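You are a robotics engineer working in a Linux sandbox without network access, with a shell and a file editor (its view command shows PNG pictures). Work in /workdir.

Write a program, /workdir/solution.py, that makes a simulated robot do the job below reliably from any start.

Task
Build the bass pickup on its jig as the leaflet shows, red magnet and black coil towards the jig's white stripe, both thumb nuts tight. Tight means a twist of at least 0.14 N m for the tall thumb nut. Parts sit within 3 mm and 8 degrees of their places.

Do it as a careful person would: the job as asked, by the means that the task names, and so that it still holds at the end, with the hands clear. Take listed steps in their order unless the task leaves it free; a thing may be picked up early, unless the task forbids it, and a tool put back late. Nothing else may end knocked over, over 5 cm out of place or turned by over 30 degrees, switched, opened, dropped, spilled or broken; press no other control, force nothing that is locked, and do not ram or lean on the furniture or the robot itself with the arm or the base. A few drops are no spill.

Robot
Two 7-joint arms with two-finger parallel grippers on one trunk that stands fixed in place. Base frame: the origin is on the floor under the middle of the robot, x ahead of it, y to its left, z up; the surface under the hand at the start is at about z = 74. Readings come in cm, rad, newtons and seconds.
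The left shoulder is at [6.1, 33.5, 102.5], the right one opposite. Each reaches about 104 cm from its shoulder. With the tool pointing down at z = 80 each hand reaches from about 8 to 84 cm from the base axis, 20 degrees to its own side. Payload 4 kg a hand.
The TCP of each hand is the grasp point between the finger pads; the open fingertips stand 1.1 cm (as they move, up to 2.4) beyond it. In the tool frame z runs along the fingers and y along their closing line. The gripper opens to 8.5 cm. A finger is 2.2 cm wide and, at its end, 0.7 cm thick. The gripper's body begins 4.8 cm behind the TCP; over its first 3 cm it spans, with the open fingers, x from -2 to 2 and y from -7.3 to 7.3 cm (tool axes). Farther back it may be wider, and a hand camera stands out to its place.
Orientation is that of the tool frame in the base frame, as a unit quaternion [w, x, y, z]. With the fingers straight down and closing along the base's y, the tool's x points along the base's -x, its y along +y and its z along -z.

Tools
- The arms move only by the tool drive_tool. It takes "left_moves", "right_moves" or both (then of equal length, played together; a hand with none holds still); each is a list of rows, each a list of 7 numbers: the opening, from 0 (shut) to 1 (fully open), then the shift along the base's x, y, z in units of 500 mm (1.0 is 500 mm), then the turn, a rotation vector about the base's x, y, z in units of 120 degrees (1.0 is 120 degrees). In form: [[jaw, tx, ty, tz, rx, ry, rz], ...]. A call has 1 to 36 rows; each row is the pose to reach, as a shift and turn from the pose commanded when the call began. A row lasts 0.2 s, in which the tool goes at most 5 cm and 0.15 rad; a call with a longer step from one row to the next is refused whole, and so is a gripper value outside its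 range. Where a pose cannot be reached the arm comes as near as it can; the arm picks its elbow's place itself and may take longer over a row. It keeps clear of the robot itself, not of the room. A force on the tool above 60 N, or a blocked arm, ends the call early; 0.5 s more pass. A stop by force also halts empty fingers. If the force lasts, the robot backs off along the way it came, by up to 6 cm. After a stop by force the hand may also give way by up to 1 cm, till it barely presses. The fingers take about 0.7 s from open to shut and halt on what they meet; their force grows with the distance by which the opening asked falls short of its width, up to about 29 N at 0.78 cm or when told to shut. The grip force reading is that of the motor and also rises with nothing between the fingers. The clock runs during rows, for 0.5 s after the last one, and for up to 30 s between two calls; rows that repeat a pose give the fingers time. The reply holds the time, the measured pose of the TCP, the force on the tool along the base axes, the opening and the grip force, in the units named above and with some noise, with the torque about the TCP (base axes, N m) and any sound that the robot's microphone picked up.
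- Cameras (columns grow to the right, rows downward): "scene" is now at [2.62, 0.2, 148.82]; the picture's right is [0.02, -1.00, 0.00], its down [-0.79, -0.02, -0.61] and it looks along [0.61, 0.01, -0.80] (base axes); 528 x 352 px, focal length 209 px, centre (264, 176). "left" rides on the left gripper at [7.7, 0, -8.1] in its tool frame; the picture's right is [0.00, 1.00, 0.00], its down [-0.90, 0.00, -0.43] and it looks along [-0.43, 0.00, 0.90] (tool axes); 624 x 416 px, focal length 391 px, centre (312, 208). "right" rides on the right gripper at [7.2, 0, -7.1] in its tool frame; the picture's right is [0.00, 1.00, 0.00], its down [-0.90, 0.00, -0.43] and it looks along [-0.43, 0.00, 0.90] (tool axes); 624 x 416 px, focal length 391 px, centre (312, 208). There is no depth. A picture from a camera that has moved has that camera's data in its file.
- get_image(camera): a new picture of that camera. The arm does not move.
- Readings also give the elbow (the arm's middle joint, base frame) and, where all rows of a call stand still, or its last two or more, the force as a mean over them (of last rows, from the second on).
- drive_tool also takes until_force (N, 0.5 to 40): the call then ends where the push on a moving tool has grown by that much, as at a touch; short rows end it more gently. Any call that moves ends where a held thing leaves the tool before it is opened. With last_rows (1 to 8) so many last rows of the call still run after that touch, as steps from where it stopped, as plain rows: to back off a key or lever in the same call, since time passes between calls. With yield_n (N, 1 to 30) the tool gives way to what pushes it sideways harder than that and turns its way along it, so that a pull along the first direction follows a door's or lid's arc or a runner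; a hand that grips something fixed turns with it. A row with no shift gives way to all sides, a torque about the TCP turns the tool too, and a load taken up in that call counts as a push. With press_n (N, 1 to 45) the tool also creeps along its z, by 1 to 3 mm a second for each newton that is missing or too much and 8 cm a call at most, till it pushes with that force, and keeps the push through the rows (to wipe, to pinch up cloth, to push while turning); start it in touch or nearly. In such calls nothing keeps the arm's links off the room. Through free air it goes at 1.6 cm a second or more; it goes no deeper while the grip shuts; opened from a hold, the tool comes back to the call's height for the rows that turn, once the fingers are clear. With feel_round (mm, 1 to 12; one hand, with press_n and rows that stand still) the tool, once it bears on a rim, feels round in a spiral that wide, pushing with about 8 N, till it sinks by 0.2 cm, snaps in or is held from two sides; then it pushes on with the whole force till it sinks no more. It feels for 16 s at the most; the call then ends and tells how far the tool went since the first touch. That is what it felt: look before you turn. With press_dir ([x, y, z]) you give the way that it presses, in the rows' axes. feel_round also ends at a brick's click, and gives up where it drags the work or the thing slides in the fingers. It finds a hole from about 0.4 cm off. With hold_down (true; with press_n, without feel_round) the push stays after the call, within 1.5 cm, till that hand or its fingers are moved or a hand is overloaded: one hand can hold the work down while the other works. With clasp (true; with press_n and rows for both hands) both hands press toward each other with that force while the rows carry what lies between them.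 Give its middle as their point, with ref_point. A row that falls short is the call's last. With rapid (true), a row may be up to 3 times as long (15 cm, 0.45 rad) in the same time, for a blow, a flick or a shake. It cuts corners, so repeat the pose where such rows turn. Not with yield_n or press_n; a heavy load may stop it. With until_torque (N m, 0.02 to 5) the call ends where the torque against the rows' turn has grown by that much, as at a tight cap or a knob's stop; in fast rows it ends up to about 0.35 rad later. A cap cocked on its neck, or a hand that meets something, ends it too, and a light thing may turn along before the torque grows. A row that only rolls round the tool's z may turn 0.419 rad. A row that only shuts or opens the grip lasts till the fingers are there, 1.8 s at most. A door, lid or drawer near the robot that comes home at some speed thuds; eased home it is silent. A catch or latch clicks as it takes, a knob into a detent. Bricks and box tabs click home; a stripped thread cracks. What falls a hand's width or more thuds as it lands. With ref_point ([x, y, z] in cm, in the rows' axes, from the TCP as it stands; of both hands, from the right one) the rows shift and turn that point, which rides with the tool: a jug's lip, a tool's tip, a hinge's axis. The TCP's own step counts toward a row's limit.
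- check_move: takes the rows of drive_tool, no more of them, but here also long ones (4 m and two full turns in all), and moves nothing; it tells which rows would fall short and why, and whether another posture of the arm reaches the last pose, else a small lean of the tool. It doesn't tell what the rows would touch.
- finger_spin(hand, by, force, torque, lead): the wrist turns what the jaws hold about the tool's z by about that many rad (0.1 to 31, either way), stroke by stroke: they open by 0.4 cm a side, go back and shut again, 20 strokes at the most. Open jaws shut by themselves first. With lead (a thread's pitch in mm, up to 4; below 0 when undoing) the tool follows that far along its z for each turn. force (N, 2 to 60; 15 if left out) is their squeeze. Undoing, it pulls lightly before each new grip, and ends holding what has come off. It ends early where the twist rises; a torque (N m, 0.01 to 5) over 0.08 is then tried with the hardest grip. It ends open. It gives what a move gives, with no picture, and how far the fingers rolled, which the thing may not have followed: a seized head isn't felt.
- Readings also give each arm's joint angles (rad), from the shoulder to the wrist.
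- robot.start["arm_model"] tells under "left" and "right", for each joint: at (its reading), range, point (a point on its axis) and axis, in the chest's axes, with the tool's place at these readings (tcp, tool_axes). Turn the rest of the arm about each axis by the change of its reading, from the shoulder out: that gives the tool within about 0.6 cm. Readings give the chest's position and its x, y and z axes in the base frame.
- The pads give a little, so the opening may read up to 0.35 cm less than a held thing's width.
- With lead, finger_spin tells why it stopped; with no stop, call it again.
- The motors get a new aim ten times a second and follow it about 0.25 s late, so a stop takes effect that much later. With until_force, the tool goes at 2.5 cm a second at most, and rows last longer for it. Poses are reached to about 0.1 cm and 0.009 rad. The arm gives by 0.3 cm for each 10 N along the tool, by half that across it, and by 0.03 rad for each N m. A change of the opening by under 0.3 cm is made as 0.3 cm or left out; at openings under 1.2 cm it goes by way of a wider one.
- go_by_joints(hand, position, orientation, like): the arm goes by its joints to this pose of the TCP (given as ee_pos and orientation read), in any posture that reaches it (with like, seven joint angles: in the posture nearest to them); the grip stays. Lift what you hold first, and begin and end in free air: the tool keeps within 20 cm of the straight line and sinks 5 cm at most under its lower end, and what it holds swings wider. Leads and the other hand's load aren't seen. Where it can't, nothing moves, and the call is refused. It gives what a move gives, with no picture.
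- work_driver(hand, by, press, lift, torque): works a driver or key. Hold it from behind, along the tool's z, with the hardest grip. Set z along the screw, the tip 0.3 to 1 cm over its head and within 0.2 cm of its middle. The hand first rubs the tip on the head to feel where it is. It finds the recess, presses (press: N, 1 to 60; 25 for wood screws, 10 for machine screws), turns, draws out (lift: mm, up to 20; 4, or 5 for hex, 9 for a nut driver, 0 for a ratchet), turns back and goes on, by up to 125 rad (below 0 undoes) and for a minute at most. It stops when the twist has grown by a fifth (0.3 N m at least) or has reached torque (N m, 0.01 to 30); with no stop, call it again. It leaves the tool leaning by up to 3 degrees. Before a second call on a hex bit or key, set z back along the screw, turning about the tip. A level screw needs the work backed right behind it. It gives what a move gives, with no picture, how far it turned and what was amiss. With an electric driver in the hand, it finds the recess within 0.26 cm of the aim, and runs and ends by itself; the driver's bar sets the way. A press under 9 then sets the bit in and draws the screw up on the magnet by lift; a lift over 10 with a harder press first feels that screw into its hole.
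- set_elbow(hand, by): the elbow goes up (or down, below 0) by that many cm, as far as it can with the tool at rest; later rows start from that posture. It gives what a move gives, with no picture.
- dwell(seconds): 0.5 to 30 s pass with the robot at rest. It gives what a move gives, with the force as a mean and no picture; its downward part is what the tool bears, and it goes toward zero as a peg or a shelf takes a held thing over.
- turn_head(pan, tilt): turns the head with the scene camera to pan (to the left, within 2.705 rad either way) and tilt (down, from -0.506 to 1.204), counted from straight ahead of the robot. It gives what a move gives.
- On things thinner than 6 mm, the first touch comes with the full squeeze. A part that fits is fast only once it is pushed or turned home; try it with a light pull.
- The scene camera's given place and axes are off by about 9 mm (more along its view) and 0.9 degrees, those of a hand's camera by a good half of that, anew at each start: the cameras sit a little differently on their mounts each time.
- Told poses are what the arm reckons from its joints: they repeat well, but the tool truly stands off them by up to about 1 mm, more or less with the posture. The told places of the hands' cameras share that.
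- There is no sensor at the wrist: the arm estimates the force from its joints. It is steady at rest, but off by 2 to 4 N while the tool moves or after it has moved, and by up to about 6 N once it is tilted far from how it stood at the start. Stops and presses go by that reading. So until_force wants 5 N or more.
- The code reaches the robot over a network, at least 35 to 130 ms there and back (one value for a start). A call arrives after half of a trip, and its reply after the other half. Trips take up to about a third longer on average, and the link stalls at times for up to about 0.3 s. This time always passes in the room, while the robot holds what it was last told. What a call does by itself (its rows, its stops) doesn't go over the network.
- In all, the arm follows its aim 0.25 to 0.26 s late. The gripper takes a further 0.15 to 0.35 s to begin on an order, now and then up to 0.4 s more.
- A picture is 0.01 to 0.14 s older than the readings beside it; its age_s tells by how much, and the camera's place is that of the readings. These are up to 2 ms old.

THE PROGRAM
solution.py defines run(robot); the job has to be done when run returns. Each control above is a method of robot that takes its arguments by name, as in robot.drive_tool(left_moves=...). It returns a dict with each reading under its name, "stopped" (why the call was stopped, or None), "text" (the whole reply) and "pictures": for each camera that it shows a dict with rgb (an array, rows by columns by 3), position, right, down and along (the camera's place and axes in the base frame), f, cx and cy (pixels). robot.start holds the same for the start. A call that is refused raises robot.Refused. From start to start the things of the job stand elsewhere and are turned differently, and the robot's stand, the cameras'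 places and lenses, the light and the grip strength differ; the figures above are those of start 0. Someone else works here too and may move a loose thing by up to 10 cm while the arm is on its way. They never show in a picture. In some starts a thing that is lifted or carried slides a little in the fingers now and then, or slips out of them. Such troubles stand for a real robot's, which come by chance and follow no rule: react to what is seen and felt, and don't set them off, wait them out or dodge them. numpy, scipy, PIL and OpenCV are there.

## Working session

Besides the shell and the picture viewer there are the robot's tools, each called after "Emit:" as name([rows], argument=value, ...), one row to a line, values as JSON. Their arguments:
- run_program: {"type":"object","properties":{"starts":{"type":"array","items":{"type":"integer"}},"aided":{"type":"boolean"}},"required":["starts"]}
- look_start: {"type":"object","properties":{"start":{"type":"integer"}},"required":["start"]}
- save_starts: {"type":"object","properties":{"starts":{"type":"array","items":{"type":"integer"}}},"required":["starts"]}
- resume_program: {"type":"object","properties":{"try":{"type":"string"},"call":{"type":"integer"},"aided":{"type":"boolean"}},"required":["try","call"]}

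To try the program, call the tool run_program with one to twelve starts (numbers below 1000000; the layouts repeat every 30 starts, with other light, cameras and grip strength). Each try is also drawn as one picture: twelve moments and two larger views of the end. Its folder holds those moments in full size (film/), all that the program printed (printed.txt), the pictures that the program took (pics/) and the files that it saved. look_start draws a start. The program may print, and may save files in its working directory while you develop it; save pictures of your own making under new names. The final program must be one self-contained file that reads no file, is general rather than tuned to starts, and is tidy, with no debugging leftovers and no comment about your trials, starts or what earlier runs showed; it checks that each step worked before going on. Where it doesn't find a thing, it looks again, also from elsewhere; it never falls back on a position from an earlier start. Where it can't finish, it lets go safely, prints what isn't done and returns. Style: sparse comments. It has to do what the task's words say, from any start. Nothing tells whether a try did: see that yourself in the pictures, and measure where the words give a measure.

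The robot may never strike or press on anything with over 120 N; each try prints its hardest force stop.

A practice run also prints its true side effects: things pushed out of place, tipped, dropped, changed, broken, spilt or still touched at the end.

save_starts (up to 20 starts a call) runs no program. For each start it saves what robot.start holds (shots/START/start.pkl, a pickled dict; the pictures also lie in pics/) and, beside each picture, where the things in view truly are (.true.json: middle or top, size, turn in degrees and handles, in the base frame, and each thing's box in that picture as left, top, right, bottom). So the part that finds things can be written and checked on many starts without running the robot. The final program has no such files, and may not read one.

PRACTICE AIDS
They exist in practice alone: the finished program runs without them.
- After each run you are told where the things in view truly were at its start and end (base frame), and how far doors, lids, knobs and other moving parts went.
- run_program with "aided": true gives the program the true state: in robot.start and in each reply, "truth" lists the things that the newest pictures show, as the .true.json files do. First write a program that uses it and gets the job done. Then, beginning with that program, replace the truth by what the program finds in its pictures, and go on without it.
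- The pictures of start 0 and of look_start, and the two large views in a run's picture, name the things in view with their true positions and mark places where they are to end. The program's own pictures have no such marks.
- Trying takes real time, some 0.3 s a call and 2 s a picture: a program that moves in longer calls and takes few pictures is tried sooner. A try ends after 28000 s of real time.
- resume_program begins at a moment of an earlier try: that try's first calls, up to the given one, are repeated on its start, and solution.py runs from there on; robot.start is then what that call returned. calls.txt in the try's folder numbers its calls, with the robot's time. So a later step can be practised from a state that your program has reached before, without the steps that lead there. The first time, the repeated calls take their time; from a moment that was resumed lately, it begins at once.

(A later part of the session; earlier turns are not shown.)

Emit:
run_program(starts=[240,241,242,246,247,248,249,257,259,260,263,268], aided=false)

```text
start 240: the program ran to its end; ended at 1604 s after 533 calls; force stops 0; side effects: none; picture: runs/036_start240/film.png
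truly, at the start (base frame, cm): brass base plate middle [57.1, -4.6, 75.6], turned -105.0 degrees; red bar magnet middle [75.2, 29.4, 75.0], turned 55.0 degrees; black coil middle [72.4, -10.3, 74.7], turned 93.0 degrees; pole piece middle [47.1, -3.6, 75.2], turned -67.0 degrees; pole piece middle [70.4, -22.7, 76.0], turned 166.0 degrees; pole piece middle [79.2, -37.4, 76.0], turned 158.0 degrees; pole piece middle [71.4, -30.9, 76.0], turned 158.0 degrees; blue bar magnet middle [70.8, 9.8, 75.3], turned -179.0 degrees; cream coil middle [77.1, 0.7, 74.7], turned -141.0 degrees; pole piece middle [66.1, -18.9, 75.2], turned -178.0 degrees; pole piece middle [53.8, 6.6, 75.2], turned -171.0 degrees; pole piece middle [70.1, -38.2, 76.0], turned 79.0 degrees; pole piece middle [79.5, -12.8, 75.2], turned 12.0 degrees; pickup cover middle [60.3, 23.7, 76.4], turned 141.0 degrees; tall thumb nut middle [87.5, -27.4, 74.8], turned 44.0 degrees; tall thumb nut middle [49.5, -39.1, 74.8], turned -100.0 degrees
truly, at the end (base frame, cm): brass base plate middle [66.6, -6.0, 76.8], turned -90.0 degrees; black coil middle [65.5, -6.0, 77.1], turned 90.0 degrees; pole piece middle [65.4, -3.2, 77.6], turned -12.0 degrees; pole piece middle [67.7, -7.0, 77.6], turned -112.0 degrees; pole piece middle [65.4, -8.9, 77.6], turned -102.0 degrees; pole piece middle [65.4, -5.1, 77.6], turned -124.0 degrees; cream coil middle [67.7, -6.0, 77.1], turned -90.0 degrees; pole piece middle [67.7, -5.1, 77.6], turned -96.0 degrees; pole piece middle [67.7, -8.9, 77.6], turned -119.0 degrees; pole piece middle [65.5, -7.0, 77.6], turned 169.0 degrees; pole piece middle [67.7, -3.2, 77.6], turned 79.0 degrees; pickup cover middle [66.6, -6.1, 77.0], turned 90.0 degrees; tall thumb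 nut middle [66.6, 0.4, 77.9], turned -40.0 degrees; tall thumb nut middle [66.6, -12.4, 77.9], turned -14.0 degrees; new valve middle [65.4, 49.7, 83.6], turned -90.0 degrees; red cage nut middle [65.4, 56.2, 91.0], turned -90.0 degrees
truly, parts that move: valve amplifier tone knob turns from 0 (shut) to 300 (open) degrees: 0 at the start, 0 to 0 on the way, 0 at the end
the base plate slipped out of the fingers; looking again
the thumb nut slipped out of the fingers; looking again
The pickup is built.

start 241: the program ran to its end; ended at 1844 s after 528 calls; force stops 0; side effects: none; picture: runs/036_start241/film.png
truly, at the start (base frame, cm): brass base plate middle [67.1, 9.8, 76.4], turned 114.0 degrees; red bar magnet middle [63.6, 22.2, 74.5], turned -25.0 degrees; black coil middle [70.1, -38.0, 75.5], turned 84.0 degrees; pole piece middle [48.8, -22.0, 75.2], turned 113.0 degrees; pole piece middle [45.1, -17.5, 75.2], turned -12.0 degrees; pole piece middle [55.8, -51.0, 75.2], turned -52.0 degrees; pole piece middle [75.4, -43.5, 75.2], turned -112.0 degrees; blue bar magnet middle [68.8, -2.7, 74.5], turned -2.0 degrees; cream coil middle [69.1, -18.1, 74.7], turned 90.0 degrees; pole piece middle [38.6, -0.3, 75.2], turned 113.0 degrees; pole piece middle [65.1, -13.4, 75.2], turned 121.0 degrees; pole piece middle [62.5, -31.3, 76.0], turned -87.0 degrees; pole piece middle [73.5, -21.2, 75.2], turned 165.0 degrees; pickup cover middle [42.6, 13.4, 76.2], turned -140.0 degrees; tall thumb nut middle [39.2, -14.0, 74.8], turned -59.0 degrees; tall thumb nut middle [47.2, -5.9, 74.8], turned 73.0 degrees
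truly, at the end (base frame, cm): brass base plate middle [56.7, -10.9, 76.8], turned 90.0 degrees; pole piece middle [57.8, -12.0, 77.6], turned -169.0 degrees; pole piece middle [57.8, -10.1, 77.6], turned 56.0 degrees; pole piece middle [55.5, -12.0, 77.6], turned -11.0 degrees; pole piece middle [55.6, -8.2, 77.6], turned 146.0 degrees; pole piece middle [57.8, -8.2, 77.6], turned -169.0 degrees; pole piece middle [55.5, -10.1, 77.6], turned -11.0 degrees; pickup cover middle [56.7, -11.1, 77.0], turned -90.0 degrees; tall thumb nut middle [56.6, -4.6, 77.9], turned -18.0 degrees; tall thumb nut middle [56.6, -17.4, 77.9], turned -169.0 degrees; red cage nut middle [55.4, 51.2, 91.0], turned -90.0 degrees; new valve middle [55.4, 44.7, 83.6], turned -90.0 degrees; valve cage middle [55.4, 51.2, 84.7], turned -90.0 degrees; valve amplifier tone knob middle [50.3, 51.5, 77.2], turned to 0.0 degrees (shut 0.0, open 300.0); burnt valve middle [56.6, 30.5, 79.1], turned -90.0 degrees; valve amplifier volume knob middle [50.3, 57.2, 77.2], turned to 0.0 degrees (shut 0.0, open 300.0)
truly, parts that move: valve amplifier tone knob turns from 0 (shut) to 300 (open) degrees: 0 at the start, 0 to 0 on the way, 0 at the end; valve amplifier volume knob turns from 0 (shut) to 300 (open) degrees: 0 at the start, 0 to 0 on the way, 0 at the end
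The pickup is built.

start 242: the program ran to its end; ended at 1453 s after 476 calls; force stops 0; side effects: none; picture: runs/036_start242/film.png
truly, at the start (base frame, cm): brass base plate middle [69.5, 23.1, 76.8], turned 101.0 degrees; red bar magnet middle [45.9, 7.9, 74.5], turned -42.0 degrees; black coil middle [69.0, -22.8, 75.5], turned 119.0 degrees; pole piece middle [79.1, 3.2, 75.2], turned 52.0 degrees; pole piece middle [70.7, -35.9, 76.0], turned 128.0 degrees; pole piece middle [62.9, -40.9, 75.2], turned 108.0 degrees; pole piece middle [54.1, -6.2, 75.2], turned 51.0 degrees; blue bar magnet middle [58.4, -8.3, 74.5], turned 90.0 degrees; cream coil middle [74.0, -6.5, 74.7], turned 96.0 degrees; pole piece middle [82.7, -8.8, 75.2], turned -129.0 degrees; pole piece middle [75.1, 2.2, 75.2], turned 105.0 degrees; pole piece middle [53.0, -25.7, 75.2], turned 168.0 degrees; pickup cover middle [55.7, 25.4, 76.2], turned -19.0 degrees; tall thumb nut middle [50.1, -32.6, 74.8], turned 121.0 degrees; tall thumb nut middle [78.3, -37.0, 75.3], turned -54.0 degrees; pole piece board middle [68.6, -27.5, 74.8], turned -90.0 degrees
truly, at the end (base frame, cm): brass base plate middle [66.5, -5.9, 76.8], turned -90.0 degrees; black coil middle [65.4, -5.9, 77.1], turned -90.0 degrees; pole piece middle [65.4, -8.7, 77.6], turned 122.0 degrees; pole piece middle [65.4, -3.0, 77.6], turned -124.0 degrees; pole piece middle [65.4, -5.0, 77.6], turned -146.0 degrees; pole piece middle [67.7, -6.8, 77.6], turned 120.0 degrees; cream coil middle [67.7, -5.9, 77.1], turned 90.0 degrees; pole piece middle [67.7, -5.0, 77.6], turned 44.0 degrees; pole piece middle [65.4, -6.8, 77.6], turned 120.0 degrees; pole piece middle [67.7,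 -3.1, 77.6], turned 33.0 degrees; pole piece middle [67.7, -8.7, 77.6], turned -109.0 degrees; pickup cover middle [66.5, -5.9, 77.0], turned -90.0 degrees; tall thumb nut middle [66.6, -12.4, 77.9], turned -26.0 degrees; tall thumb nut middle [66.6, 0.4, 77.9], turned -52.0 degrees; new valve middle [65.4, 49.7, 83.6], turned -90.0 degrees; red cage nut middle [65.4, 56.2, 91.0], turned -90.0 degrees
truly, parts that move: valve amplifier tone knob turns from 0 (shut) to 300 (open) degrees: 0 at the start, 0 to 0 on the way, 0 at the end
The pickup is built.

start 246: the program ran to its end; ended at 1785 s after 557 calls; force stops 0; side effects: none; picture: runs/036_start246/film.png
truly, at the start (base frame, cm): brass base plate middle [74.9, 10.5, 76.8], turned -81.0 degrees; red bar magnet middle [77.9, 24.6, 75.3], turned 46.0 degrees; black coil middle [76.1, -13.0, 74.7], turned 179.0 degrees; pole piece middle [54.3, -5.7, 75.2], turned 119.0 degrees; pole piece middle [57.1, 3.2, 75.2], turned 173.0 degrees; pole piece middle [52.2, 1.4, 75.2], turned -51.0 degrees; pole piece middle [70.1, -28.1, 76.0], turned 76.0 degrees; blue bar magnet middle [49.1, 11.1, 74.5], turned 103.0 degrees; cream coil middle [56.8, -12.5, 74.7], turned -36.0 degrees; pole piece middle [43.4, -18.2, 75.2], turned 2.0 degrees; pole piece middle [56.4, -29.7, 74.5], turned -90.0 degrees; pole piece middle [77.0, -35.3, 76.0], turned 121.0 degrees; pole piece middle [69.2, -44.6, 75.2], turned -80.0 degrees; pickup cover middle [59.8, 22.1, 76.4], turned 125.0 degrees; tall thumb nut middle [81.1, -31.7, 75.3], turned 2.0 degrees; tall thumb nut middle [69.8, -19.9, 75.6], turned -16.0 degrees
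truly, at the end (base frame, cm): brass base plate middle [66.6, -6.0, 76.8], turned -90.0 degrees; black coil middle [65.5, -6.1, 77.1], turned -90.0 degrees; pole piece middle [67.8, -5.1, 77.6], turned 169.0 degrees; pole piece middle [67.7, -7.1, 77.6], turned 5.0 degrees; pole piece middle [67.8, -9.0, 77.6], turned 169.0 degrees; cream coil middle [67.8, -6.1, 77.1], turned 90.0 degrees; pole piece middle [65.4, -3.3, 77.6], turned 79.0 degrees; pole piece middle [65.5, -9.0, 77.6], turned 169.0 degrees; pole piece middle [65.5, -5.2, 77.6], turned -145.0 degrees; pole piece middle [65.5, -7.1, 77.6], turned 12.0 degrees; pickup cover middle [66.7, -6.1, 77.0], turned 90.0 degrees; tall thumb nut middle [66.6, 0.4, 77.9], turned -125.0 degrees; new valve middle [65.4, 49.7, 83.6], turned -90.0 degrees; red cage nut middle [65.4, 56.2, 91.0], turned -90.0 degrees; burnt valve middle [66.6, 35.5, 79.1], turned -90.0 degrees; valve cage middle [65.4, 56.2, 84.7], turned -90.0 degrees
truly, parts that move: valve amplifier volume knob turns from 0 (shut) to 300 (open) degrees: 0 at the start, 0 to 0 on the way, 0 at the end
the fingers met something over the pole piece; looking again
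The pickup is built.

start 247: the program ran to its end; ended at 1813 s after 563 calls; force stops 0; side effects: none; picture: runs/036_start247/film.png
truly, at the start (base frame, cm): brass base plate middle [78.1, 17.8, 76.1], turned -89.0 degrees; red bar magnet middle [76.0, -8.3, 74.5], turned 77.0 degrees; black coil middle [48.5, -5.9, 74.7], turned -139.0 degrees; pole piece middle [72.9, 1.9, 75.2], turned -172.0 degrees; pole piece middle [55.1, -0.9, 75.2], turned 123.0 degrees; pole piece middle [66.2, -34.1, 76.0], turned -3.0 degrees; blue bar magnet middle [45.1, 6.8, 74.5], turned 165.0 degrees; cream coil middle [36.4, -29.8, 74.7], turned 86.0 degrees; pole piece middle [47.1, -19.2, 75.2], turned 175.0 degrees; pole piece middle [60.8, -34.0, 76.0], turned 4.0 degrees; pole piece middle [78.4, -29.0, 75.2], turned -122.0 degrees; pole piece middle [58.1, -43.4, 75.2], turned -94.0 degrees; pickup cover middle [52.2, 13.8, 76.4], turned 7.0 degrees; tall thumb nut middle [67.3, -12.4, 74.8], turned -110.0 degrees; tall thumb nut middle [72.9, -36.0, 75.3], turned -119.0 degrees; pole piece board middle [63.6, -27.5, 74.8], turned -90.0 degrees
truly, at the end (base frame, cm): brass base plate middle [61.5, -5.9, 76.8], turned -90.0 degrees; pickup cover middle [61.6, -6.1, 77.0], turned 90.0 degrees; tall thumb nut middle [61.6, 0.4, 77.9], turned 14.0 degrees; tall thumb nut middle [61.6, -12.4, 77.9], turned -179.0 degrees; new valve middle [60.4, 49.7, 83.6], turned -90.0 degrees; red cage nut middle [60.4, 56.2, 91.0], turned -90.0 degrees; burnt valve middle [61.6, 35.5, 79.1], turned -90.0 degrees; valve cage middle [60.4, 56.2, 84.7], turned -90.0 degrees; valve amplifier tone knob middle [55.3, 56.5, 77.2], turned to 0.0 degrees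 (shut 0.0, open 300.0); valve holding block middle [61.6, 35.5, 75.0], turned -90.0 degrees; valve amplifier volume knob middle [55.3, 62.2, 77.2], turned to 0.0 degrees (shut 0.0, open 300.0); pole piece board middle [63.6, -27.4, 74.8], turned -90.0 degrees
truly, parts that move: valve amplifier tone knob turns from 0 (shut) to 300 (open) degrees: 0 at the start, 0 to 0 on the way, 0 at the end; valve amplifier volume knob turns from 0 (shut) to 300 (open) degrees: 0 at the start, 0 to 0 on the way, 0 at the end
the thumb nut slipped out of the fingers; looking again
The pickup is built.

start 248: the program ran to its end; ended at 1545 s after 539 calls; force stops 0; side effects: none; picture: runs/036_start248/film.png
truly, at the start (base frame, cm): brass base plate middle [61.6, 14.3, 77.1], turned -93.0 degrees; red bar magnet middle [69.5, -2.0, 74.5], turned 80.0 degrees; black coil middle [75.5, -19.4, 74.7], turned 169.0 degrees; pole piece middle [73.0, -22.6, 74.5], turned 178.0 degrees; pole piece middle [65.1, -30.6, 76.0], turned -14.0 degrees; pole piece middle [55.0, -19.2, 75.2], turned -91.0 degrees; pole piece middle [43.8, -14.1, 75.2], turned -66.0 degrees; blue bar magnet middle [47.4, -5.1, 74.5], turned 4.0 degrees; cream coil middle [39.2, -26.3, 74.7], turned 43.0 degrees; pole piece middle [71.2, -47.0, 75.2], turned -101.0 degrees; pole piece middle [50.4, -17.4, 75.2], turned 88.0 degrees; pole piece middle [66.4, -25.6, 76.0], turned 130.0 degrees; pickup cover middle [47.2, 14.7, 76.4], turned -116.0 degrees; tall thumb nut middle [68.0, -12.3, 74.8], turned 115.0 degrees; tall thumb nut middle [81.2, -39.7, 74.8], turned -22.0 degrees; cover board middle [59.9, 14.4, 74.7], turned -93.0 degrees
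truly, at the end (base frame, cm): brass base plate middle [61.6, -11.0, 76.8], turned -90.0 degrees; red bar magnet middle [60.5, -11.0, 75.9], turned 90.0 degrees; black coil middle [60.5, -11.0, 77.1], turned -90.0 degrees; pole piece middle [62.8, -13.9, 77.6], turned 67.0 degrees; pole piece middle [62.8, -8.2, 77.6], turned -26.0 degrees; pole piece middle [60.5, -8.2, 77.6], turned 5.0 degrees; blue bar magnet middle [62.8, -11.0, 75.9], turned 90.0 degrees; cream coil middle [62.8, -11.0, 77.1], turned 90.0 degrees; pole piece middle [62.8, -10.1, 77.6], turned 153.0 degrees; pole piece middle [62.8, -12.0, 77.6], turned -146.0 degrees; pickup cover middle [61.6, -11.1, 77.0], turned -90.0 degrees; tall thumb nut middle [61.6, -4.6, 77.9], turned 34.0 degrees; red cage nut middle [60.4, 51.2, 91.0], turned -90.0 degrees; valve cage middle [60.4, 51.2, 84.7], turned -90.0 degrees; valve amplifier tone knob middle [55.3, 51.5, 77.2], turned to 0.0 degrees (shut 0.0, open 300.0); burnt valve middle [61.6, 30.5, 79.1], turned -90.0 degrees
truly, parts that move: valve amplifier tone knob turns from 0 (shut) to 300 (open) degrees: 0 at the start, 0 to 0 on the way, 0 at the end; valve amplifier volume knob turns from 0 (shut) to 300 (open) degrees: 0 at the start, 0 to 0 on the way, 0 at the end
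the red magnet slipped out of the fingers; looking again
the red magnet slipped out of the fingers; looking again
the pole piece slipped out of the fingers; looking again
The pickup is built.

start 249: the program ran to its end; ended at 1281 s after 471 calls; force stops 0; side effects: none; picture: runs/036_start249/film.png
truly, at the start (base frame, cm): brass base plate middle [71.4, 12.0, 76.7], turned -145.0 degrees; red bar magnet middle [49.5, -4.7, 74.5], turned -9.0 degrees; black coil middle [46.6, -14.0, 74.7], turned 16.0 degrees; pole piece middle [68.8, -34.4, 76.0], turned -82.0 degrees; pole piece middle [53.7, 1.0, 75.2], turned -169.0 degrees; pole piece middle [62.2, -17.8, 74.8], turned 28.0 degrees; pole piece middle [71.5, -35.8, 76.0], turned 87.0 degrees; blue bar magnet middle [45.4, 20.2, 74.5], turned 69.0 degrees; cream coil middle [73.6, -12.4, 74.7], turned 30.0 degrees; pole piece middle [42.0, -27.9, 75.2], turned 41.0 degrees; pole piece middle [65.3, -24.7, 76.0], turned 146.0 degrees; pole piece middle [74.0, -42.4, 75.2], turned -177.0 degrees; pole piece middle [58.4, -39.1, 75.2], turned 179.0 degrees; pickup cover middle [47.8, 10.7, 76.2], turned -168.0 degrees; tall thumb nut middle [69.2, -23.9, 75.6], turned -71.0 degrees; tall thumb nut middle [48.4, -44.7, 74.8], turned -45.0 degrees
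truly, at the end (base frame, cm): brass base plate middle [61.6, -6.0, 76.8], turned -90.0 degrees; red bar magnet middle [60.5, -6.0, 75.9], turned 90.0 degrees; black coil middle [60.4, -6.0, 77.1], turned 90.0 degrees; pole piece middle [62.7, -3.2, 77.6], turned -117.0 degrees; pole piece middle [60.4, -8.9, 77.6], turned 123.0 degrees; cream coil middle [62.7, -6.0, 77.1], turned 90.0 degrees; pickup cover middle [61.6, -6.1, 77.0], turned -90.0 degrees; tall thumb nut middle [61.6, 0.4, 77.9], turned 61.0 degrees; tall thumb nut middle [61.6, -12.4, 77.9], turned 15.0 degrees; new valve middle [60.4, 49.7, 83.6], turned -90.0 degrees; red cage nut middle [60.4, 56.2, 91.0], turned -90.0 degrees; burnt valve middle [61.6, 35.5, 79.1], turned -90.0 degrees; valve cage middle [60.4, 56.2, 84.7], turned -90.0 degrees; valve amplifier tone knob middle [55.3, 56.5, 77.2], turned to 0.0 degrees (shut 0.0, open 300.0); valve holding block middle [61.6, 35.5, 75.0], turned -90.0 degrees; valve amplifier volume knob middle [55.3, 62.2, 77.2], turned to 0.0 degrees (shut 0.0, open 300.0)
truly, parts that move: valve amplifier tone knob turns from 0 (shut) to 300 (open) degrees: 0 at the start, 0 to 0 on the way, 0 at the end; valve amplifier volume knob turns from 0 (shut) to 300 (open) degrees: 0 at the start, 0 to 0 on the way, 0 at the end
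The pickup is built.

start 257: the program ran to its end; ended at 1456 s after 477 calls; force stops 0; side effects: none; picture: runs/036_start257/film.png
truly, at the start (base frame, cm): brass base plate middle [60.4, 16.4, 76.8], turned 16.0 degrees; red bar magnet middle [75.0, -0.8, 74.5], turned -125.0 degrees; black coil middle [40.6, -34.5, 74.7], turned 36.0 degrees; pole piece middle [70.3, 1.0, 75.2], turned -4.0 degrees; pole piece middle [66.1, 5.8, 75.2], turned 32.0 degrees; pole piece middle [47.7, -15.5, 75.2], turned 159.0 degrees; pole piece middle [54.6, 2.1, 75.2], turned 131.0 degrees; blue bar magnet middle [50.5, -7.7, 74.5], turned -117.0 degrees; cream coil middle [72.1, -12.4, 74.7], turned 61.0 degrees; pole piece middle [66.5, -17.7, 75.2], turned 65.0 degrees; pole piece middle [51.9, -13.5, 75.2], turned -7.0 degrees; pole piece middle [59.3, -42.5, 75.2], turned -99.0 degrees; pole piece middle [54.6, -2.0, 75.2], turned -28.0 degrees; pickup cover middle [74.4, 24.9, 76.3], turned 87.0 degrees; tall thumb nut middle [70.0, -35.8, 75.6], turned 141.0 degrees; tall thumb nut middle [41.9, -8.3, 74.8], turned 114.0 degrees
truly, at the end (base frame, cm): brass base plate middle [61.5, -5.9, 76.8], turned 90.0 degrees; pickup cover middle [61.6, -6.1, 77.0], turned 90.0 degrees; tall thumb nut middle [61.6, -12.4, 77.9], turned 17.0 degrees; tall thumb nut middle [61.6, 0.4, 77.9], turned -9.0 degrees; new valve middle [60.4, 49.7, 83.6], turned -90.0 degrees; red cage nut middle [60.4, 56.2, 91.0], turned -90.0 degrees; burnt valve middle [61.6, 35.5, 79.1], turned -90.0 degrees; valve cage middle [60.4, 56.2, 84.7], turned -90.0 degrees; valve amplifier tone knob middle [55.3, 56.5, 77.2], turned to 0.0 degrees (shut 0.0,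 open 300.0); valve holding block middle [61.6, 35.5, 75.0], turned -90.0 degrees; valve amplifier volume knob middle [55.3, 62.2, 77.2], turned to 0.0 degrees (shut 0.0, open 300.0); pole piece board middle [64.8, -28.6, 74.8], turned -90.0 degrees
truly, parts that move: valve amplifier tone knob turns from 0 (shut) to 300 (open) degrees: 0 at the start, 0 to 0 on the way, 0 at the end; valve amplifier volume knob turns from 0 (shut) to 300 (open) degrees: 0 at the start, 0 to 0 on the way, 0 at the end
The pickup is built.

start 259: the program ran to its end; ended at 1473 s after 525 calls; force stops 1, the hardest at 74 N; side effects: none; picture: runs/036_start259/film.png
truly, at the start (base frame, cm): brass base plate middle [52.4, 10.0, 76.8], turned 102.0 degrees; red bar magnet middle [63.9, 8.7, 75.3], turned 72.0 degrees; black coil middle [47.2, -16.2, 75.1], turned -105.0 degrees; pole piece middle [46.5, -4.6, 75.2], turned 28.0 degrees; pole piece middle [46.7, -8.2, 75.2], turned -34.0 degrees; pole piece middle [67.4, -27.4, 76.0], turned -153.0 degrees; pole piece middle [37.5, -22.9, 75.2], turned 109.0 degrees; blue bar magnet middle [72.0, -6.7, 74.5], turned -27.0 degrees; cream coil middle [64.0, -20.2, 75.5], turned 85.0 degrees; pole piece middle [41.6, -41.2, 75.2], turned -55.0 degrees; pole piece middle [60.4, -17.7, 75.2], turned 94.0 degrees; pole piece middle [39.8, -36.4, 75.2], turned 22.0 degrees; pole piece middle [43.0, -30.6, 75.2], turned -171.0 degrees; pickup cover middle [36.6, 20.4, 76.1], turned 121.0 degrees; tall thumb nut middle [43.1, 1.2, 74.8], turned -65.0 degrees; tall thumb nut middle [72.8, -20.2, 74.8], turned 37.0 degrees
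truly, at the end (base frame, cm): brass base plate middle [56.5, -6.0, 76.8], turned 90.0 degrees; pickup cover middle [56.6, -6.0, 77.0], turned 90.0 degrees; tall thumb nut middle [56.6, 0.4, 77.9], turned -83.0 degrees; tall thumb nut middle [56.6, -12.4, 77.9], turned -51.0 degrees; new valve middle [55.4, 49.7, 83.6], turned -90.0 degrees; burnt valve middle [56.6, 35.5, 79.1], turned -90.0 degrees; valve cage middle [55.4, 56.2, 84.7], turned -90.0 degrees; valve holding block middle [56.6, 35.5, 75.0], turned -90.0 degrees; pole piece board middle [58.6, -27.5, 74.8], turned -90.0 degrees; cover board middle [52.0, 16.4, 74.7], turned -84.0 degrees; valve amplifier middle [59.8, 56.0, 82.7], turned -90.0 degrees
truly, parts that move: valve amplifier tone knob turns from 0 (shut) to 300 (open) degrees: 0 at the start, 0 to 0 on the way, 0 at the end; valve amplifier volume knob turns from 0 (shut) to 300 (open) degrees: 0 at the start, 0 to 0 on the way, 0 at the end
the base plate slipped out of the fingers; looking again
the thumb nut slipped out of the fingers; looking again
The pickup is built.

start 260: the program ran to its end; ended at 1815 s after 517 calls; force stops 0; side effects: none; picture: runs/036_start260/film.png
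truly, at the start (base frame, cm): brass base plate middle [58.7, 8.1, 77.0], turned 95.0 degrees; red bar magnet middle [64.1, 33.9, 74.5], turned -120.0 degrees; black coil middle [58.1, -44.4, 74.7], turned -134.0 degrees; pole piece middle [59.9, -31.1, 76.0], turned 130.0 degrees; pole piece middle [43.3, -39.7, 75.2], turned -135.0 degrees; pole piece middle [63.6, -10.7, 75.2], turned 106.0 degrees; blue bar magnet middle [41.2, 0.0, 74.5], turned -106.0 degrees; cream coil middle [71.9, -21.2, 75.1], turned -80.0 degrees; pole piece middle [73.6, -33.4, 75.2], turned -175.0 degrees; pole piece middle [65.7, -2.5, 75.2], turned 111.0 degrees; pole piece middle [56.5, -27.6, 76.0], turned -41.0 degrees; pole piece middle [43.1, -36.4, 75.2], turned -35.0 degrees; pickup cover middle [43.2, 18.9, 76.2], turned -63.0 degrees; tall thumb nut middle [40.7, -31.1, 74.8], turned 123.0 degrees; tall thumb nut middle [71.0, -3.0, 74.8], turned -14.0 degrees; cover board middle [57.3, 16.7, 74.7], turned -86.0 degrees
truly, at the end (base frame, cm): brass base plate middle [56.6, -5.9, 76.8], turned 90.0 degrees; red bar magnet middle [55.4, -6.0, 75.9], turned -90.0 degrees; pole piece middle [55.5, -3.2, 77.6], turned 79.0 degrees; blue bar magnet middle [57.8, -6.0, 75.9], turned -90.0 degrees; pole piece middle [57.7, -3.1, 77.6], turned 172.0 degrees; pickup cover middle [56.7, -6.1, 77.0], turned -90.0 degrees; tall thumb nut middle [56.6, 0.4, 77.9], turned -26.0 degrees; tall thumb nut middle [56.6, -12.4, 77.9], turned 98.0 degrees; new valve middle [55.4, 49.7, 83.6], turned -90.0 degrees; burnt valve middle [56.6, 35.5, 79.1], turned -90.0 degrees; valve cage middle [55.4, 56.2, 84.7], turned -90.0 degrees; valve holding block middle [56.6, 35.5, 75.0], turned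 -90.0 degrees; pole piece board middle [58.7, -26.9, 74.8], turned -92.0 degrees; valve amplifier middle [59.8, 56.0, 82.7], turned -90.0 degrees; cover board middle [57.3, 16.7, 74.7], turned -86.0 degrees
truly, parts that move: valve amplifier tone knob turns from 0 (shut) to 300 (open) degrees: 0 at the start, 0 to 0 on the way, 0 at the end
The pickup is built.

start 263: the program ran to its end; ended at 1252 s after 454 calls; force stops 0; side effects: none; picture: runs/036_start263/film.png
truly, at the start (base frame, cm): brass base plate middle [61.9, -7.8, 76.8], turned 172.0 degrees; red bar magnet middle [75.9, 6.7, 74.5], turned -124.0 degrees; black coil middle [44.9, -48.4, 74.7], turned 149.0 degrees; pole piece middle [52.7, -13.3, 75.2], turned 85.0 degrees; pole piece middle [73.6, -7.4, 75.2], turned -46.0 degrees; pole piece middle [50.2, -19.7, 75.2], turned -57.0 degrees; pole piece middle [74.3, -33.5, 76.0], turned -150.0 degrees; blue bar magnet middle [63.7, 19.8, 75.3], turned -75.0 degrees; cream coil middle [65.2, -40.5, 75.5], turned -100.0 degrees; pole piece middle [70.0, -41.6, 75.2], turned -103.0 degrees; pole piece middle [65.5, 0.3, 74.5], turned -5.0 degrees; pole piece middle [72.0, -17.2, 75.2], turned -57.0 degrees; pole piece middle [71.6, -44.5, 75.2], turned 171.0 degrees; pickup cover middle [48.6, 3.5, 76.4], turned 6.0 degrees; tall thumb nut middle [39.6, -9.1, 74.8], turned 124.0 degrees; tall thumb nut middle [47.0, -13.5, 74.8], turned 121.0 degrees
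truly, at the end (base frame, cm): brass base plate middle [61.7, -11.0, 76.8], turned 90.0 degrees; pickup cover middle [61.6, -11.0, 77.0], turned 90.0 degrees; tall thumb nut middle [61.6, -4.6, 77.9], turned 155.0 degrees; tall thumb nut middle [61.6, -17.4, 77.9], turned 20.0 degrees; red cage nut middle [60.4, 51.2, 91.0], turned -90.0 degrees; new valve middle [60.4, 44.7, 83.6], turned -90.0 degrees; valve cage middle [60.4, 51.2, 84.7], turned -90.0 degrees; valve amplifier tone knob middle [55.3, 51.5, 77.2], turned to 0.0 degrees (shut 0.0, open 300.0); burnt valve middle [61.6, 30.5, 79.1], turned -90.0 degrees; valve amplifier volume knob middle [55.3, 57.2, 77.2], turned to 0.0 degrees (shut 0.0, open 300.0); valve holding block middle [61.6, 30.5, 75.0], turned -90.0 degrees; pole piece board middle [63.6, -32.5, 74.8], turned -90.0 degrees; valve amplifier middle [64.8, 51.0, 82.7], turned -90.0 degrees
truly, parts that move: valve amplifier tone knob turns from 0 (shut) to 300 (open) degrees: 0 at the start, 0 to 0 on the way, 0 at the end; valve amplifier volume knob turns from 0 (shut) to 300 (open) degrees: 0 at the start, 0 to 0 on the way, 0 at the end
The pickup is built.

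start 268: the program ran to its end; ended at 1619 s after 500 calls; force stops 0; side effects: none; picture: runs/036_start268/film.png
truly, at the start (base frame, cm): brass base plate middle [73.0, 19.2, 75.6], turned -92.0 degrees; red bar magnet middle [54.4, 17.7, 75.0], turned -60.0 degrees; black coil middle [36.6, -18.3, 74.7], turned 164.0 degrees; pole piece middle [46.9, -26.5, 75.2], turned -169.0 degrees; pole piece middle [68.3, -33.1, 76.0], turned -89.0 degrees; pole piece middle [37.8, -53.9, 75.2], turned -99.0 degrees; pole piece middle [68.4, -27.0, 75.2], turned 37.0 degrees; blue bar magnet middle [64.2, -17.9, 74.5], turned -108.0 degrees; cream coil middle [49.7, -11.3, 74.7], turned 94.0 degrees; pole piece middle [60.0, -47.4, 76.0], turned 109.0 degrees; pole piece middle [68.2, -8.4, 75.2], turned 126.0 degrees; pole piece middle [68.9, -11.4, 75.2], turned -162.0 degrees; pole piece middle [46.9, -42.0, 74.5], turned 98.0 degrees; pickup cover middle [48.3, -0.1, 76.4], turned -19.0 degrees; tall thumb nut middle [60.7, -55.4, 74.8], turned -70.0 degrees; tall thumb nut middle [54.8, -30.8, 75.2], turned 132.0 degrees
truly, at the end (base frame, cm): brass base plate middle [56.5, -16.0, 76.8], turned -90.0 degrees; red bar magnet middle [55.4, -16.1, 75.9], turned -90.0 degrees; black coil middle [55.4, -16.0, 77.1], turned -90.0 degrees; blue bar magnet middle [57.7, -16.1, 75.9], turned -90.0 degrees; cream coil middle [57.7, -16.1, 77.1], turned 90.0 degrees; pole piece middle [57.7, -15.1, 77.6], turned -169.0 degrees; pickup cover middle [56.7, -16.0, 77.0], turned 90.0 degrees; tall thumb nut middle [56.6, -9.6, 77.9], turned 149.0 degrees; tall thumb nut middle [56.6, -22.4, 77.9], turned -56.0 degrees; red cage nut middle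 [55.4, 46.2, 91.0], turned -90.0 degrees; new valve middle [55.4, 39.7, 83.6], turned -90.0 degrees; valve cage middle [55.4, 46.2, 84.7], turned -90.0 degrees; valve amplifier tone knob middle [50.3, 46.5, 77.2], turned to 0.0 degrees (shut 0.0, open 300.0); burnt valve middle [56.6, 25.5, 79.1], turned -90.0 degrees; pole piece board middle [59.8, -39.8, 74.8], turned -86.0 degrees; valve holding block middle [56.6, 25.5, 75.0], turned -90.0 degrees
truly, parts that move: valve amplifier tone knob turns from 0 (shut) to 300 (open) degrees: 0 at the start, 0 to 0 on the way, 0 at the end; valve amplifier volume knob turns from 0 (shut) to 300 (open) degrees: 0 at the start, 0 to 0 on the way, 0 at the end
The pickup is built.
```

```bash
cd /workdir; python3 dev/last.py 036; python3 dev/stage.py 036; cat dev/last.py dev/stage.py; ls runs/036_start259; grep -n -i "force\b\|stop" runs/036_start259/calls.txt | head -20
```

```text
import sys, glob, os, json
import cv2, numpy as np
run=sys.argv[1]
tiles=[]
for d in sorted(glob.glob(f'runs/{run}_start*'), key=lambda s:int(s.split('start')[1])):
    pics=sorted([p for p in glob.glob(d+'/pics/*.png') if 'scene' not in p], key=lambda p:int(os.path.basename(p).split('_')[0]))
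    im=cv2.imread(pics[-1])
    im=cv2.resize(im,(468,312),interpolation=cv2.INTER_AREA)
    cv2.putText(im,d.split('start')[1],(5,20),0,0.7,(0,255,255),2)
    tiles.append(im)
while len(tiles)%3: tiles.append(np.zeros_like(tiles[0]))
cv2.imwrite(f'/tmp/last_{run}.png',np.vstack([np.hstack(tiles[i:i+3]) for i in range(0,len(tiles),3)]))
import sys, glob, os, json
import cv2, numpy as np
run=sys.argv[1]
tiles=[]
def crop(im,mask,size=230):
    ys,xs=np.nonzero(mask); cx,cy=int(np.median(xs)),int(np.median(ys))
    pad=cv2.copyMakeBorder(im,200,200,200,200,cv2.BORDER_CONSTANT)
    return cv2.resize(pad[cy+200-150:cy+200+150,cx+200-150:cx+200+150],(size,size),interpolation=cv2.INTER_AREA)
for d in sorted(glob.glob(f'runs/{run}_start*'), key=lambda s:int(s.split('start')[1])):
    pics=sorted([p for p in glob.glob(d+'/pics/*.png') if 'scene' not in p], key=lambda p:int(os.path.basename(p).split('_')[0]))
    best=None
    for i,p in enumerate(pics[:len(pics)*2//3]):
        im=cv2.imread(p); b,g,r=[im[...,k].astype(float)+5 for k in range(3)]
        red=(r>2.1*g)&(r>2.1*b)&(r>110)&(np.abs(g-b)<0.25*g+8); blue=(b>1.6*r)&(b>1.3*g)&(b>90)
        if red.sum()>1500 and blue.sum()>1500:
            c1=np.median(np.argwhere(red),0); c2=np.median(np.argwhere(blue),0)
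            if np.linalg.norm(c1-c2)<80: best=(i,im,red|blue)
    if best is None: continue
    i,im,m=best
    t=crop(im,m); cv2.putText(t,d.split('start')[1],(5,20),0,0.6,(0,255,255),2); tiles.append(t)
    def aim(p):
        j=json.load(open(p[:-3]+'json')); return j
    j=aim(pics[i]); ys,xs=np.nonzero(m); u,v=np.median(xs),np.median(ys)
    ray=np.array(j['along'])+(u-j['cx'])/j['f']*np.array(j['right'])+(v-j['cy'])/j['f']*np.array(j['down'])
    P=np.array(j['position']); P=P+ray*(76.4-P[2])/ray[2]; P[2]=77.5
    got=None
    for p in pics[i+20:i+60]:
        j=aim(p); q=P-np.array(j['position']); z=q@j['along']
        u=j['cx']+j['f']*(q@j['right'])/z; v=j['cy']+j['f']*(q@j['down'])/z
        im=cv2.imread(p)
        if 14<z<24 and 100<u<520 and 80<v<300 and im[350:,230:400].mean()>75:
            mm=np.zeros(im.shape[:2],bool); mm[int(v),int(u)]=1; got=(im,mm)
            if pics.index(p)>i+40: break
    t=crop(*got) if got else np.zeros_like(t); tiles.append(t)
while len(tiles)%6: tiles.append(np.zeros_like(tiles[0]))
cv2.imwrite(f'/tmp/stage_{run}.png',np.vstack([np.hstack(tiles[i:i+6]) for i in range(0,len(tiles),6)]))
calls.txt
film
film.png
pics
printed.txt
solution.py
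```

View /tmp/last_036.png

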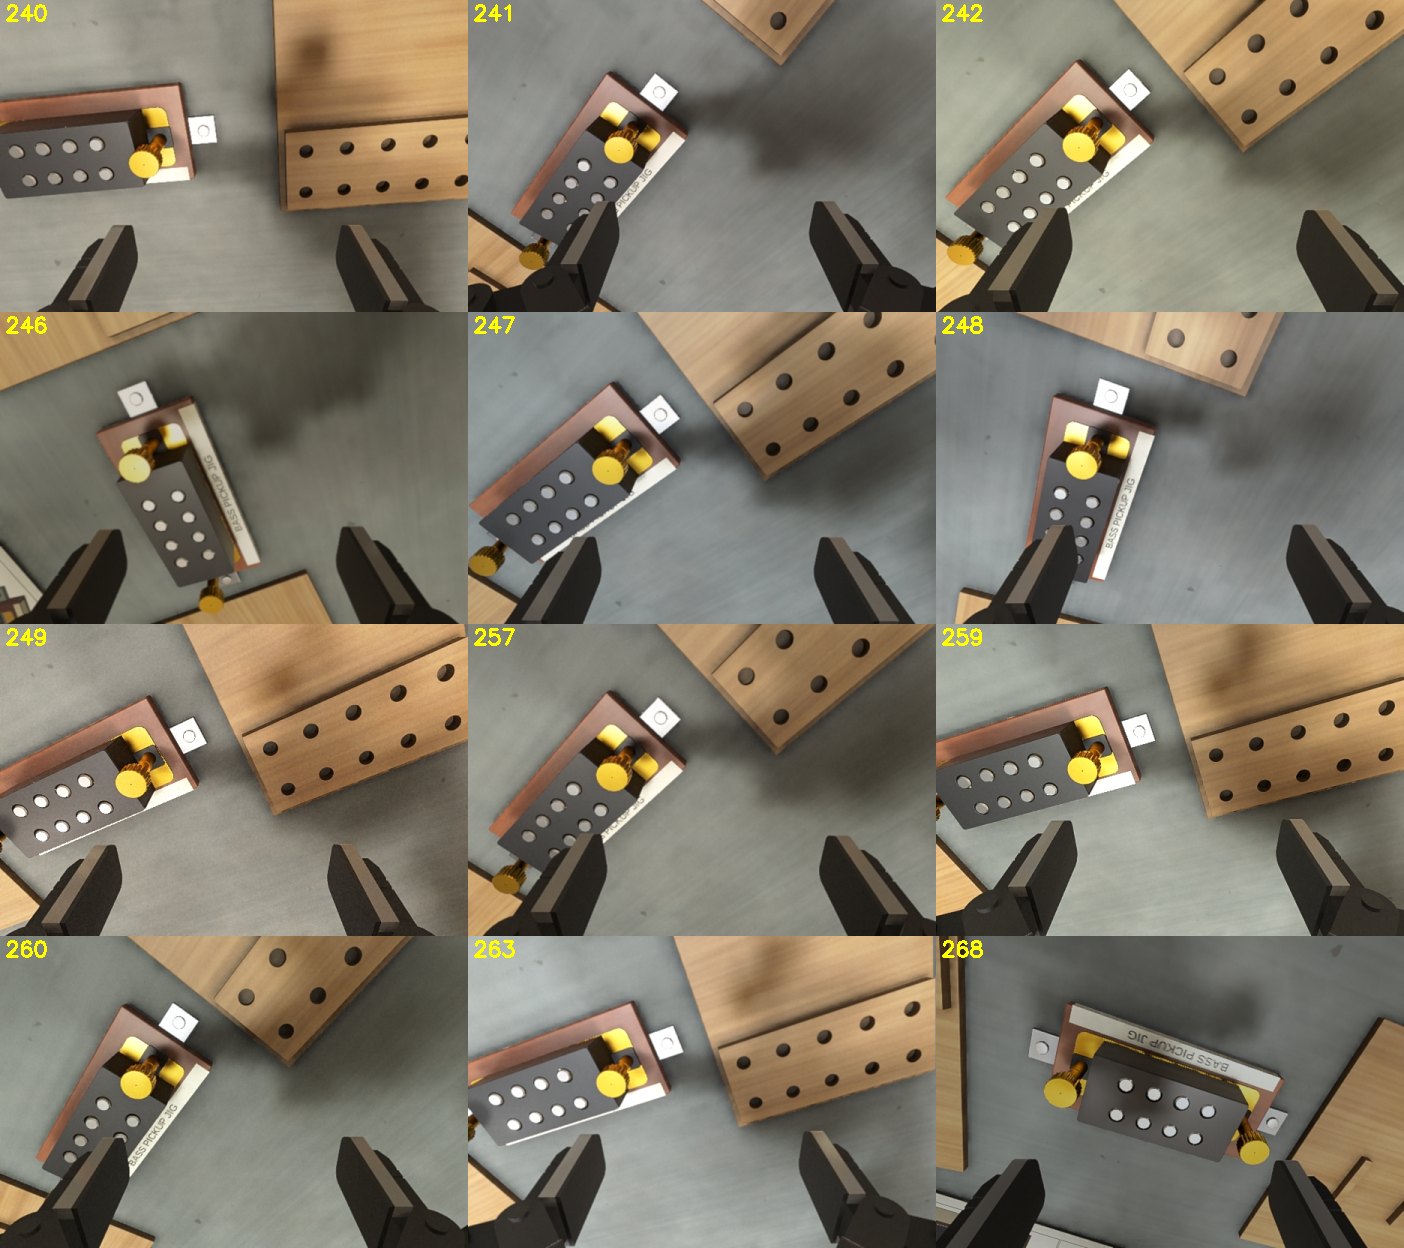

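View /tmp/stage_036.png

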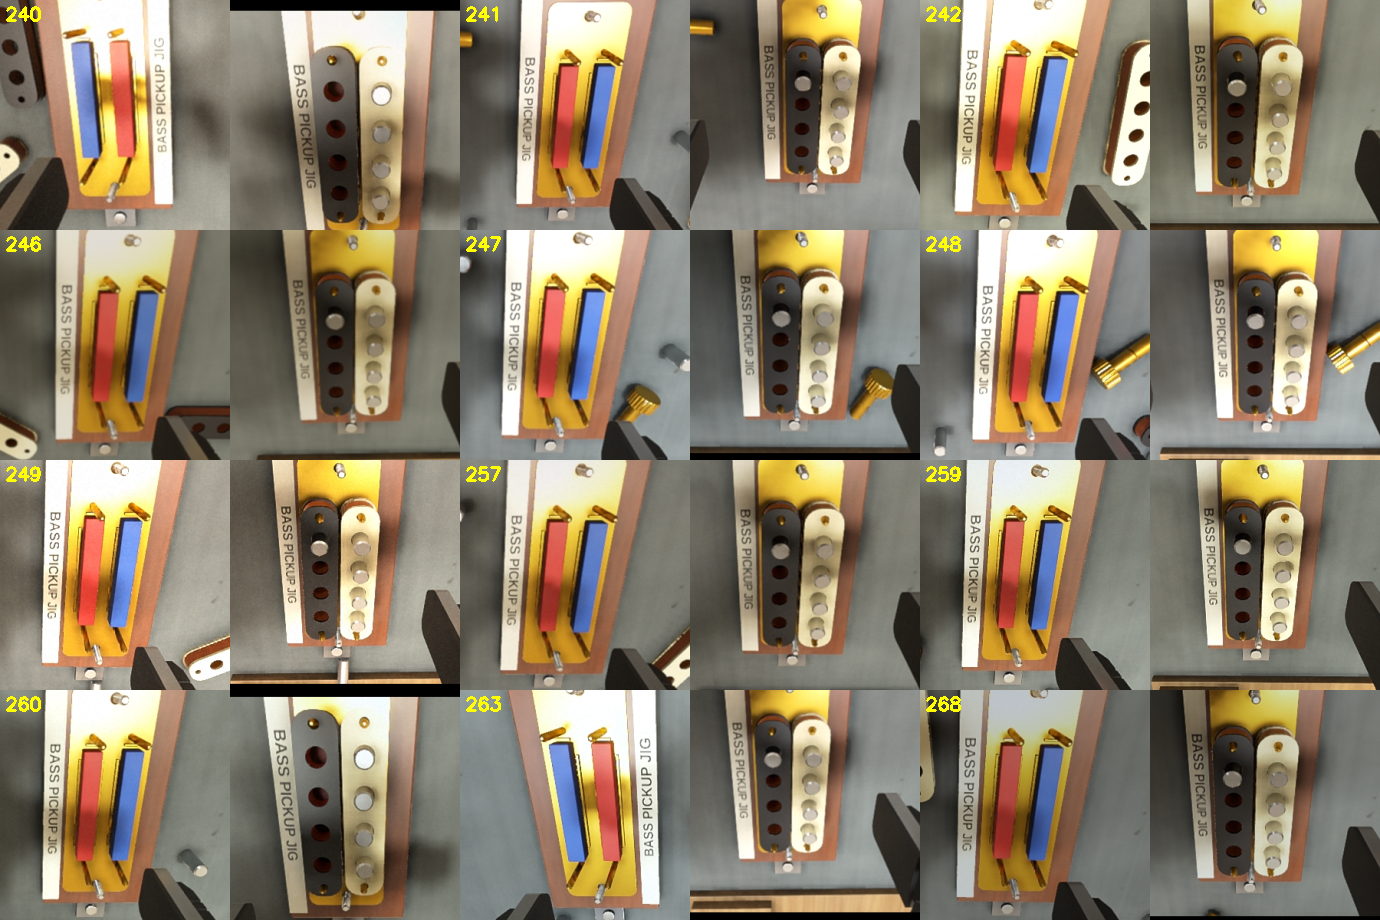

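View /workdir/runs/036_start248/film.png

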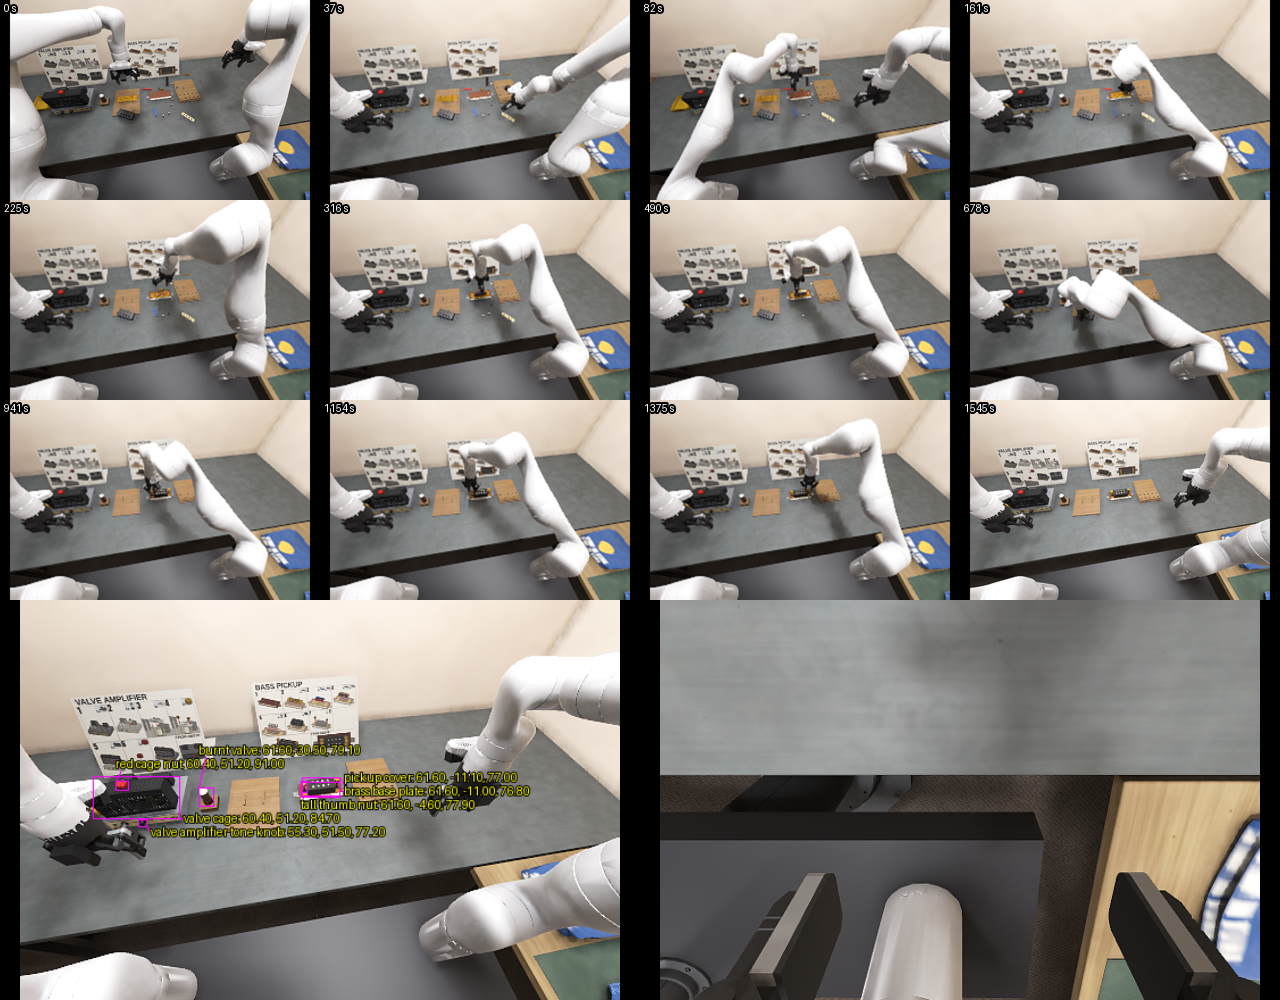

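```bash
cd /workdir; cat runs/036_start259/printed.txt; head -5 runs/036_start259/calls.txt | cut -c1-300; awk '{print $2, $3, $4}' runs/036_start259/calls.txt | sort | uniq -c | sort -rn | head -5; grep -v "drive_tool\|get_image" runs/036_start259/calls.txt | cut -c1-200 | tail -60
```

```text
the base plate slipped out of the fingers; looking again
the thumb nut slipped out of the fingers; looking again
The pickup is built.
1 5.3 s drive_tool
2 6.7 s drive_tool
3 12.4 s drive_tool
4 14.8 s drive_tool
5 14.9 s get_image
      1 996.9 s drive_tool
      1 995.7 s drive_tool
      1 994.5 s finger_spin
      1 96.7 s get_image
      1 96.6 s drive_tool
38 60.3 s go_by_joints
144 284.6 s go_by_joints
352 663.8 s go_by_joints
371 705.7 s go_by_joints
436 873.3 s go_by_joints
471 994.5 s finger_spin
474 1067.2 s finger_spin
477 1130.8 s finger_spin
480 1164.1 s finger_spin
483 1180.2 s finger_spin
492 1255.0 s finger_spin
495 1328.7 s finger_spin
498 1386.3 s finger_spin
507 1411.4 s finger_spin
510 1436.9 s finger_spin
519 1463.9 s finger_spin
```

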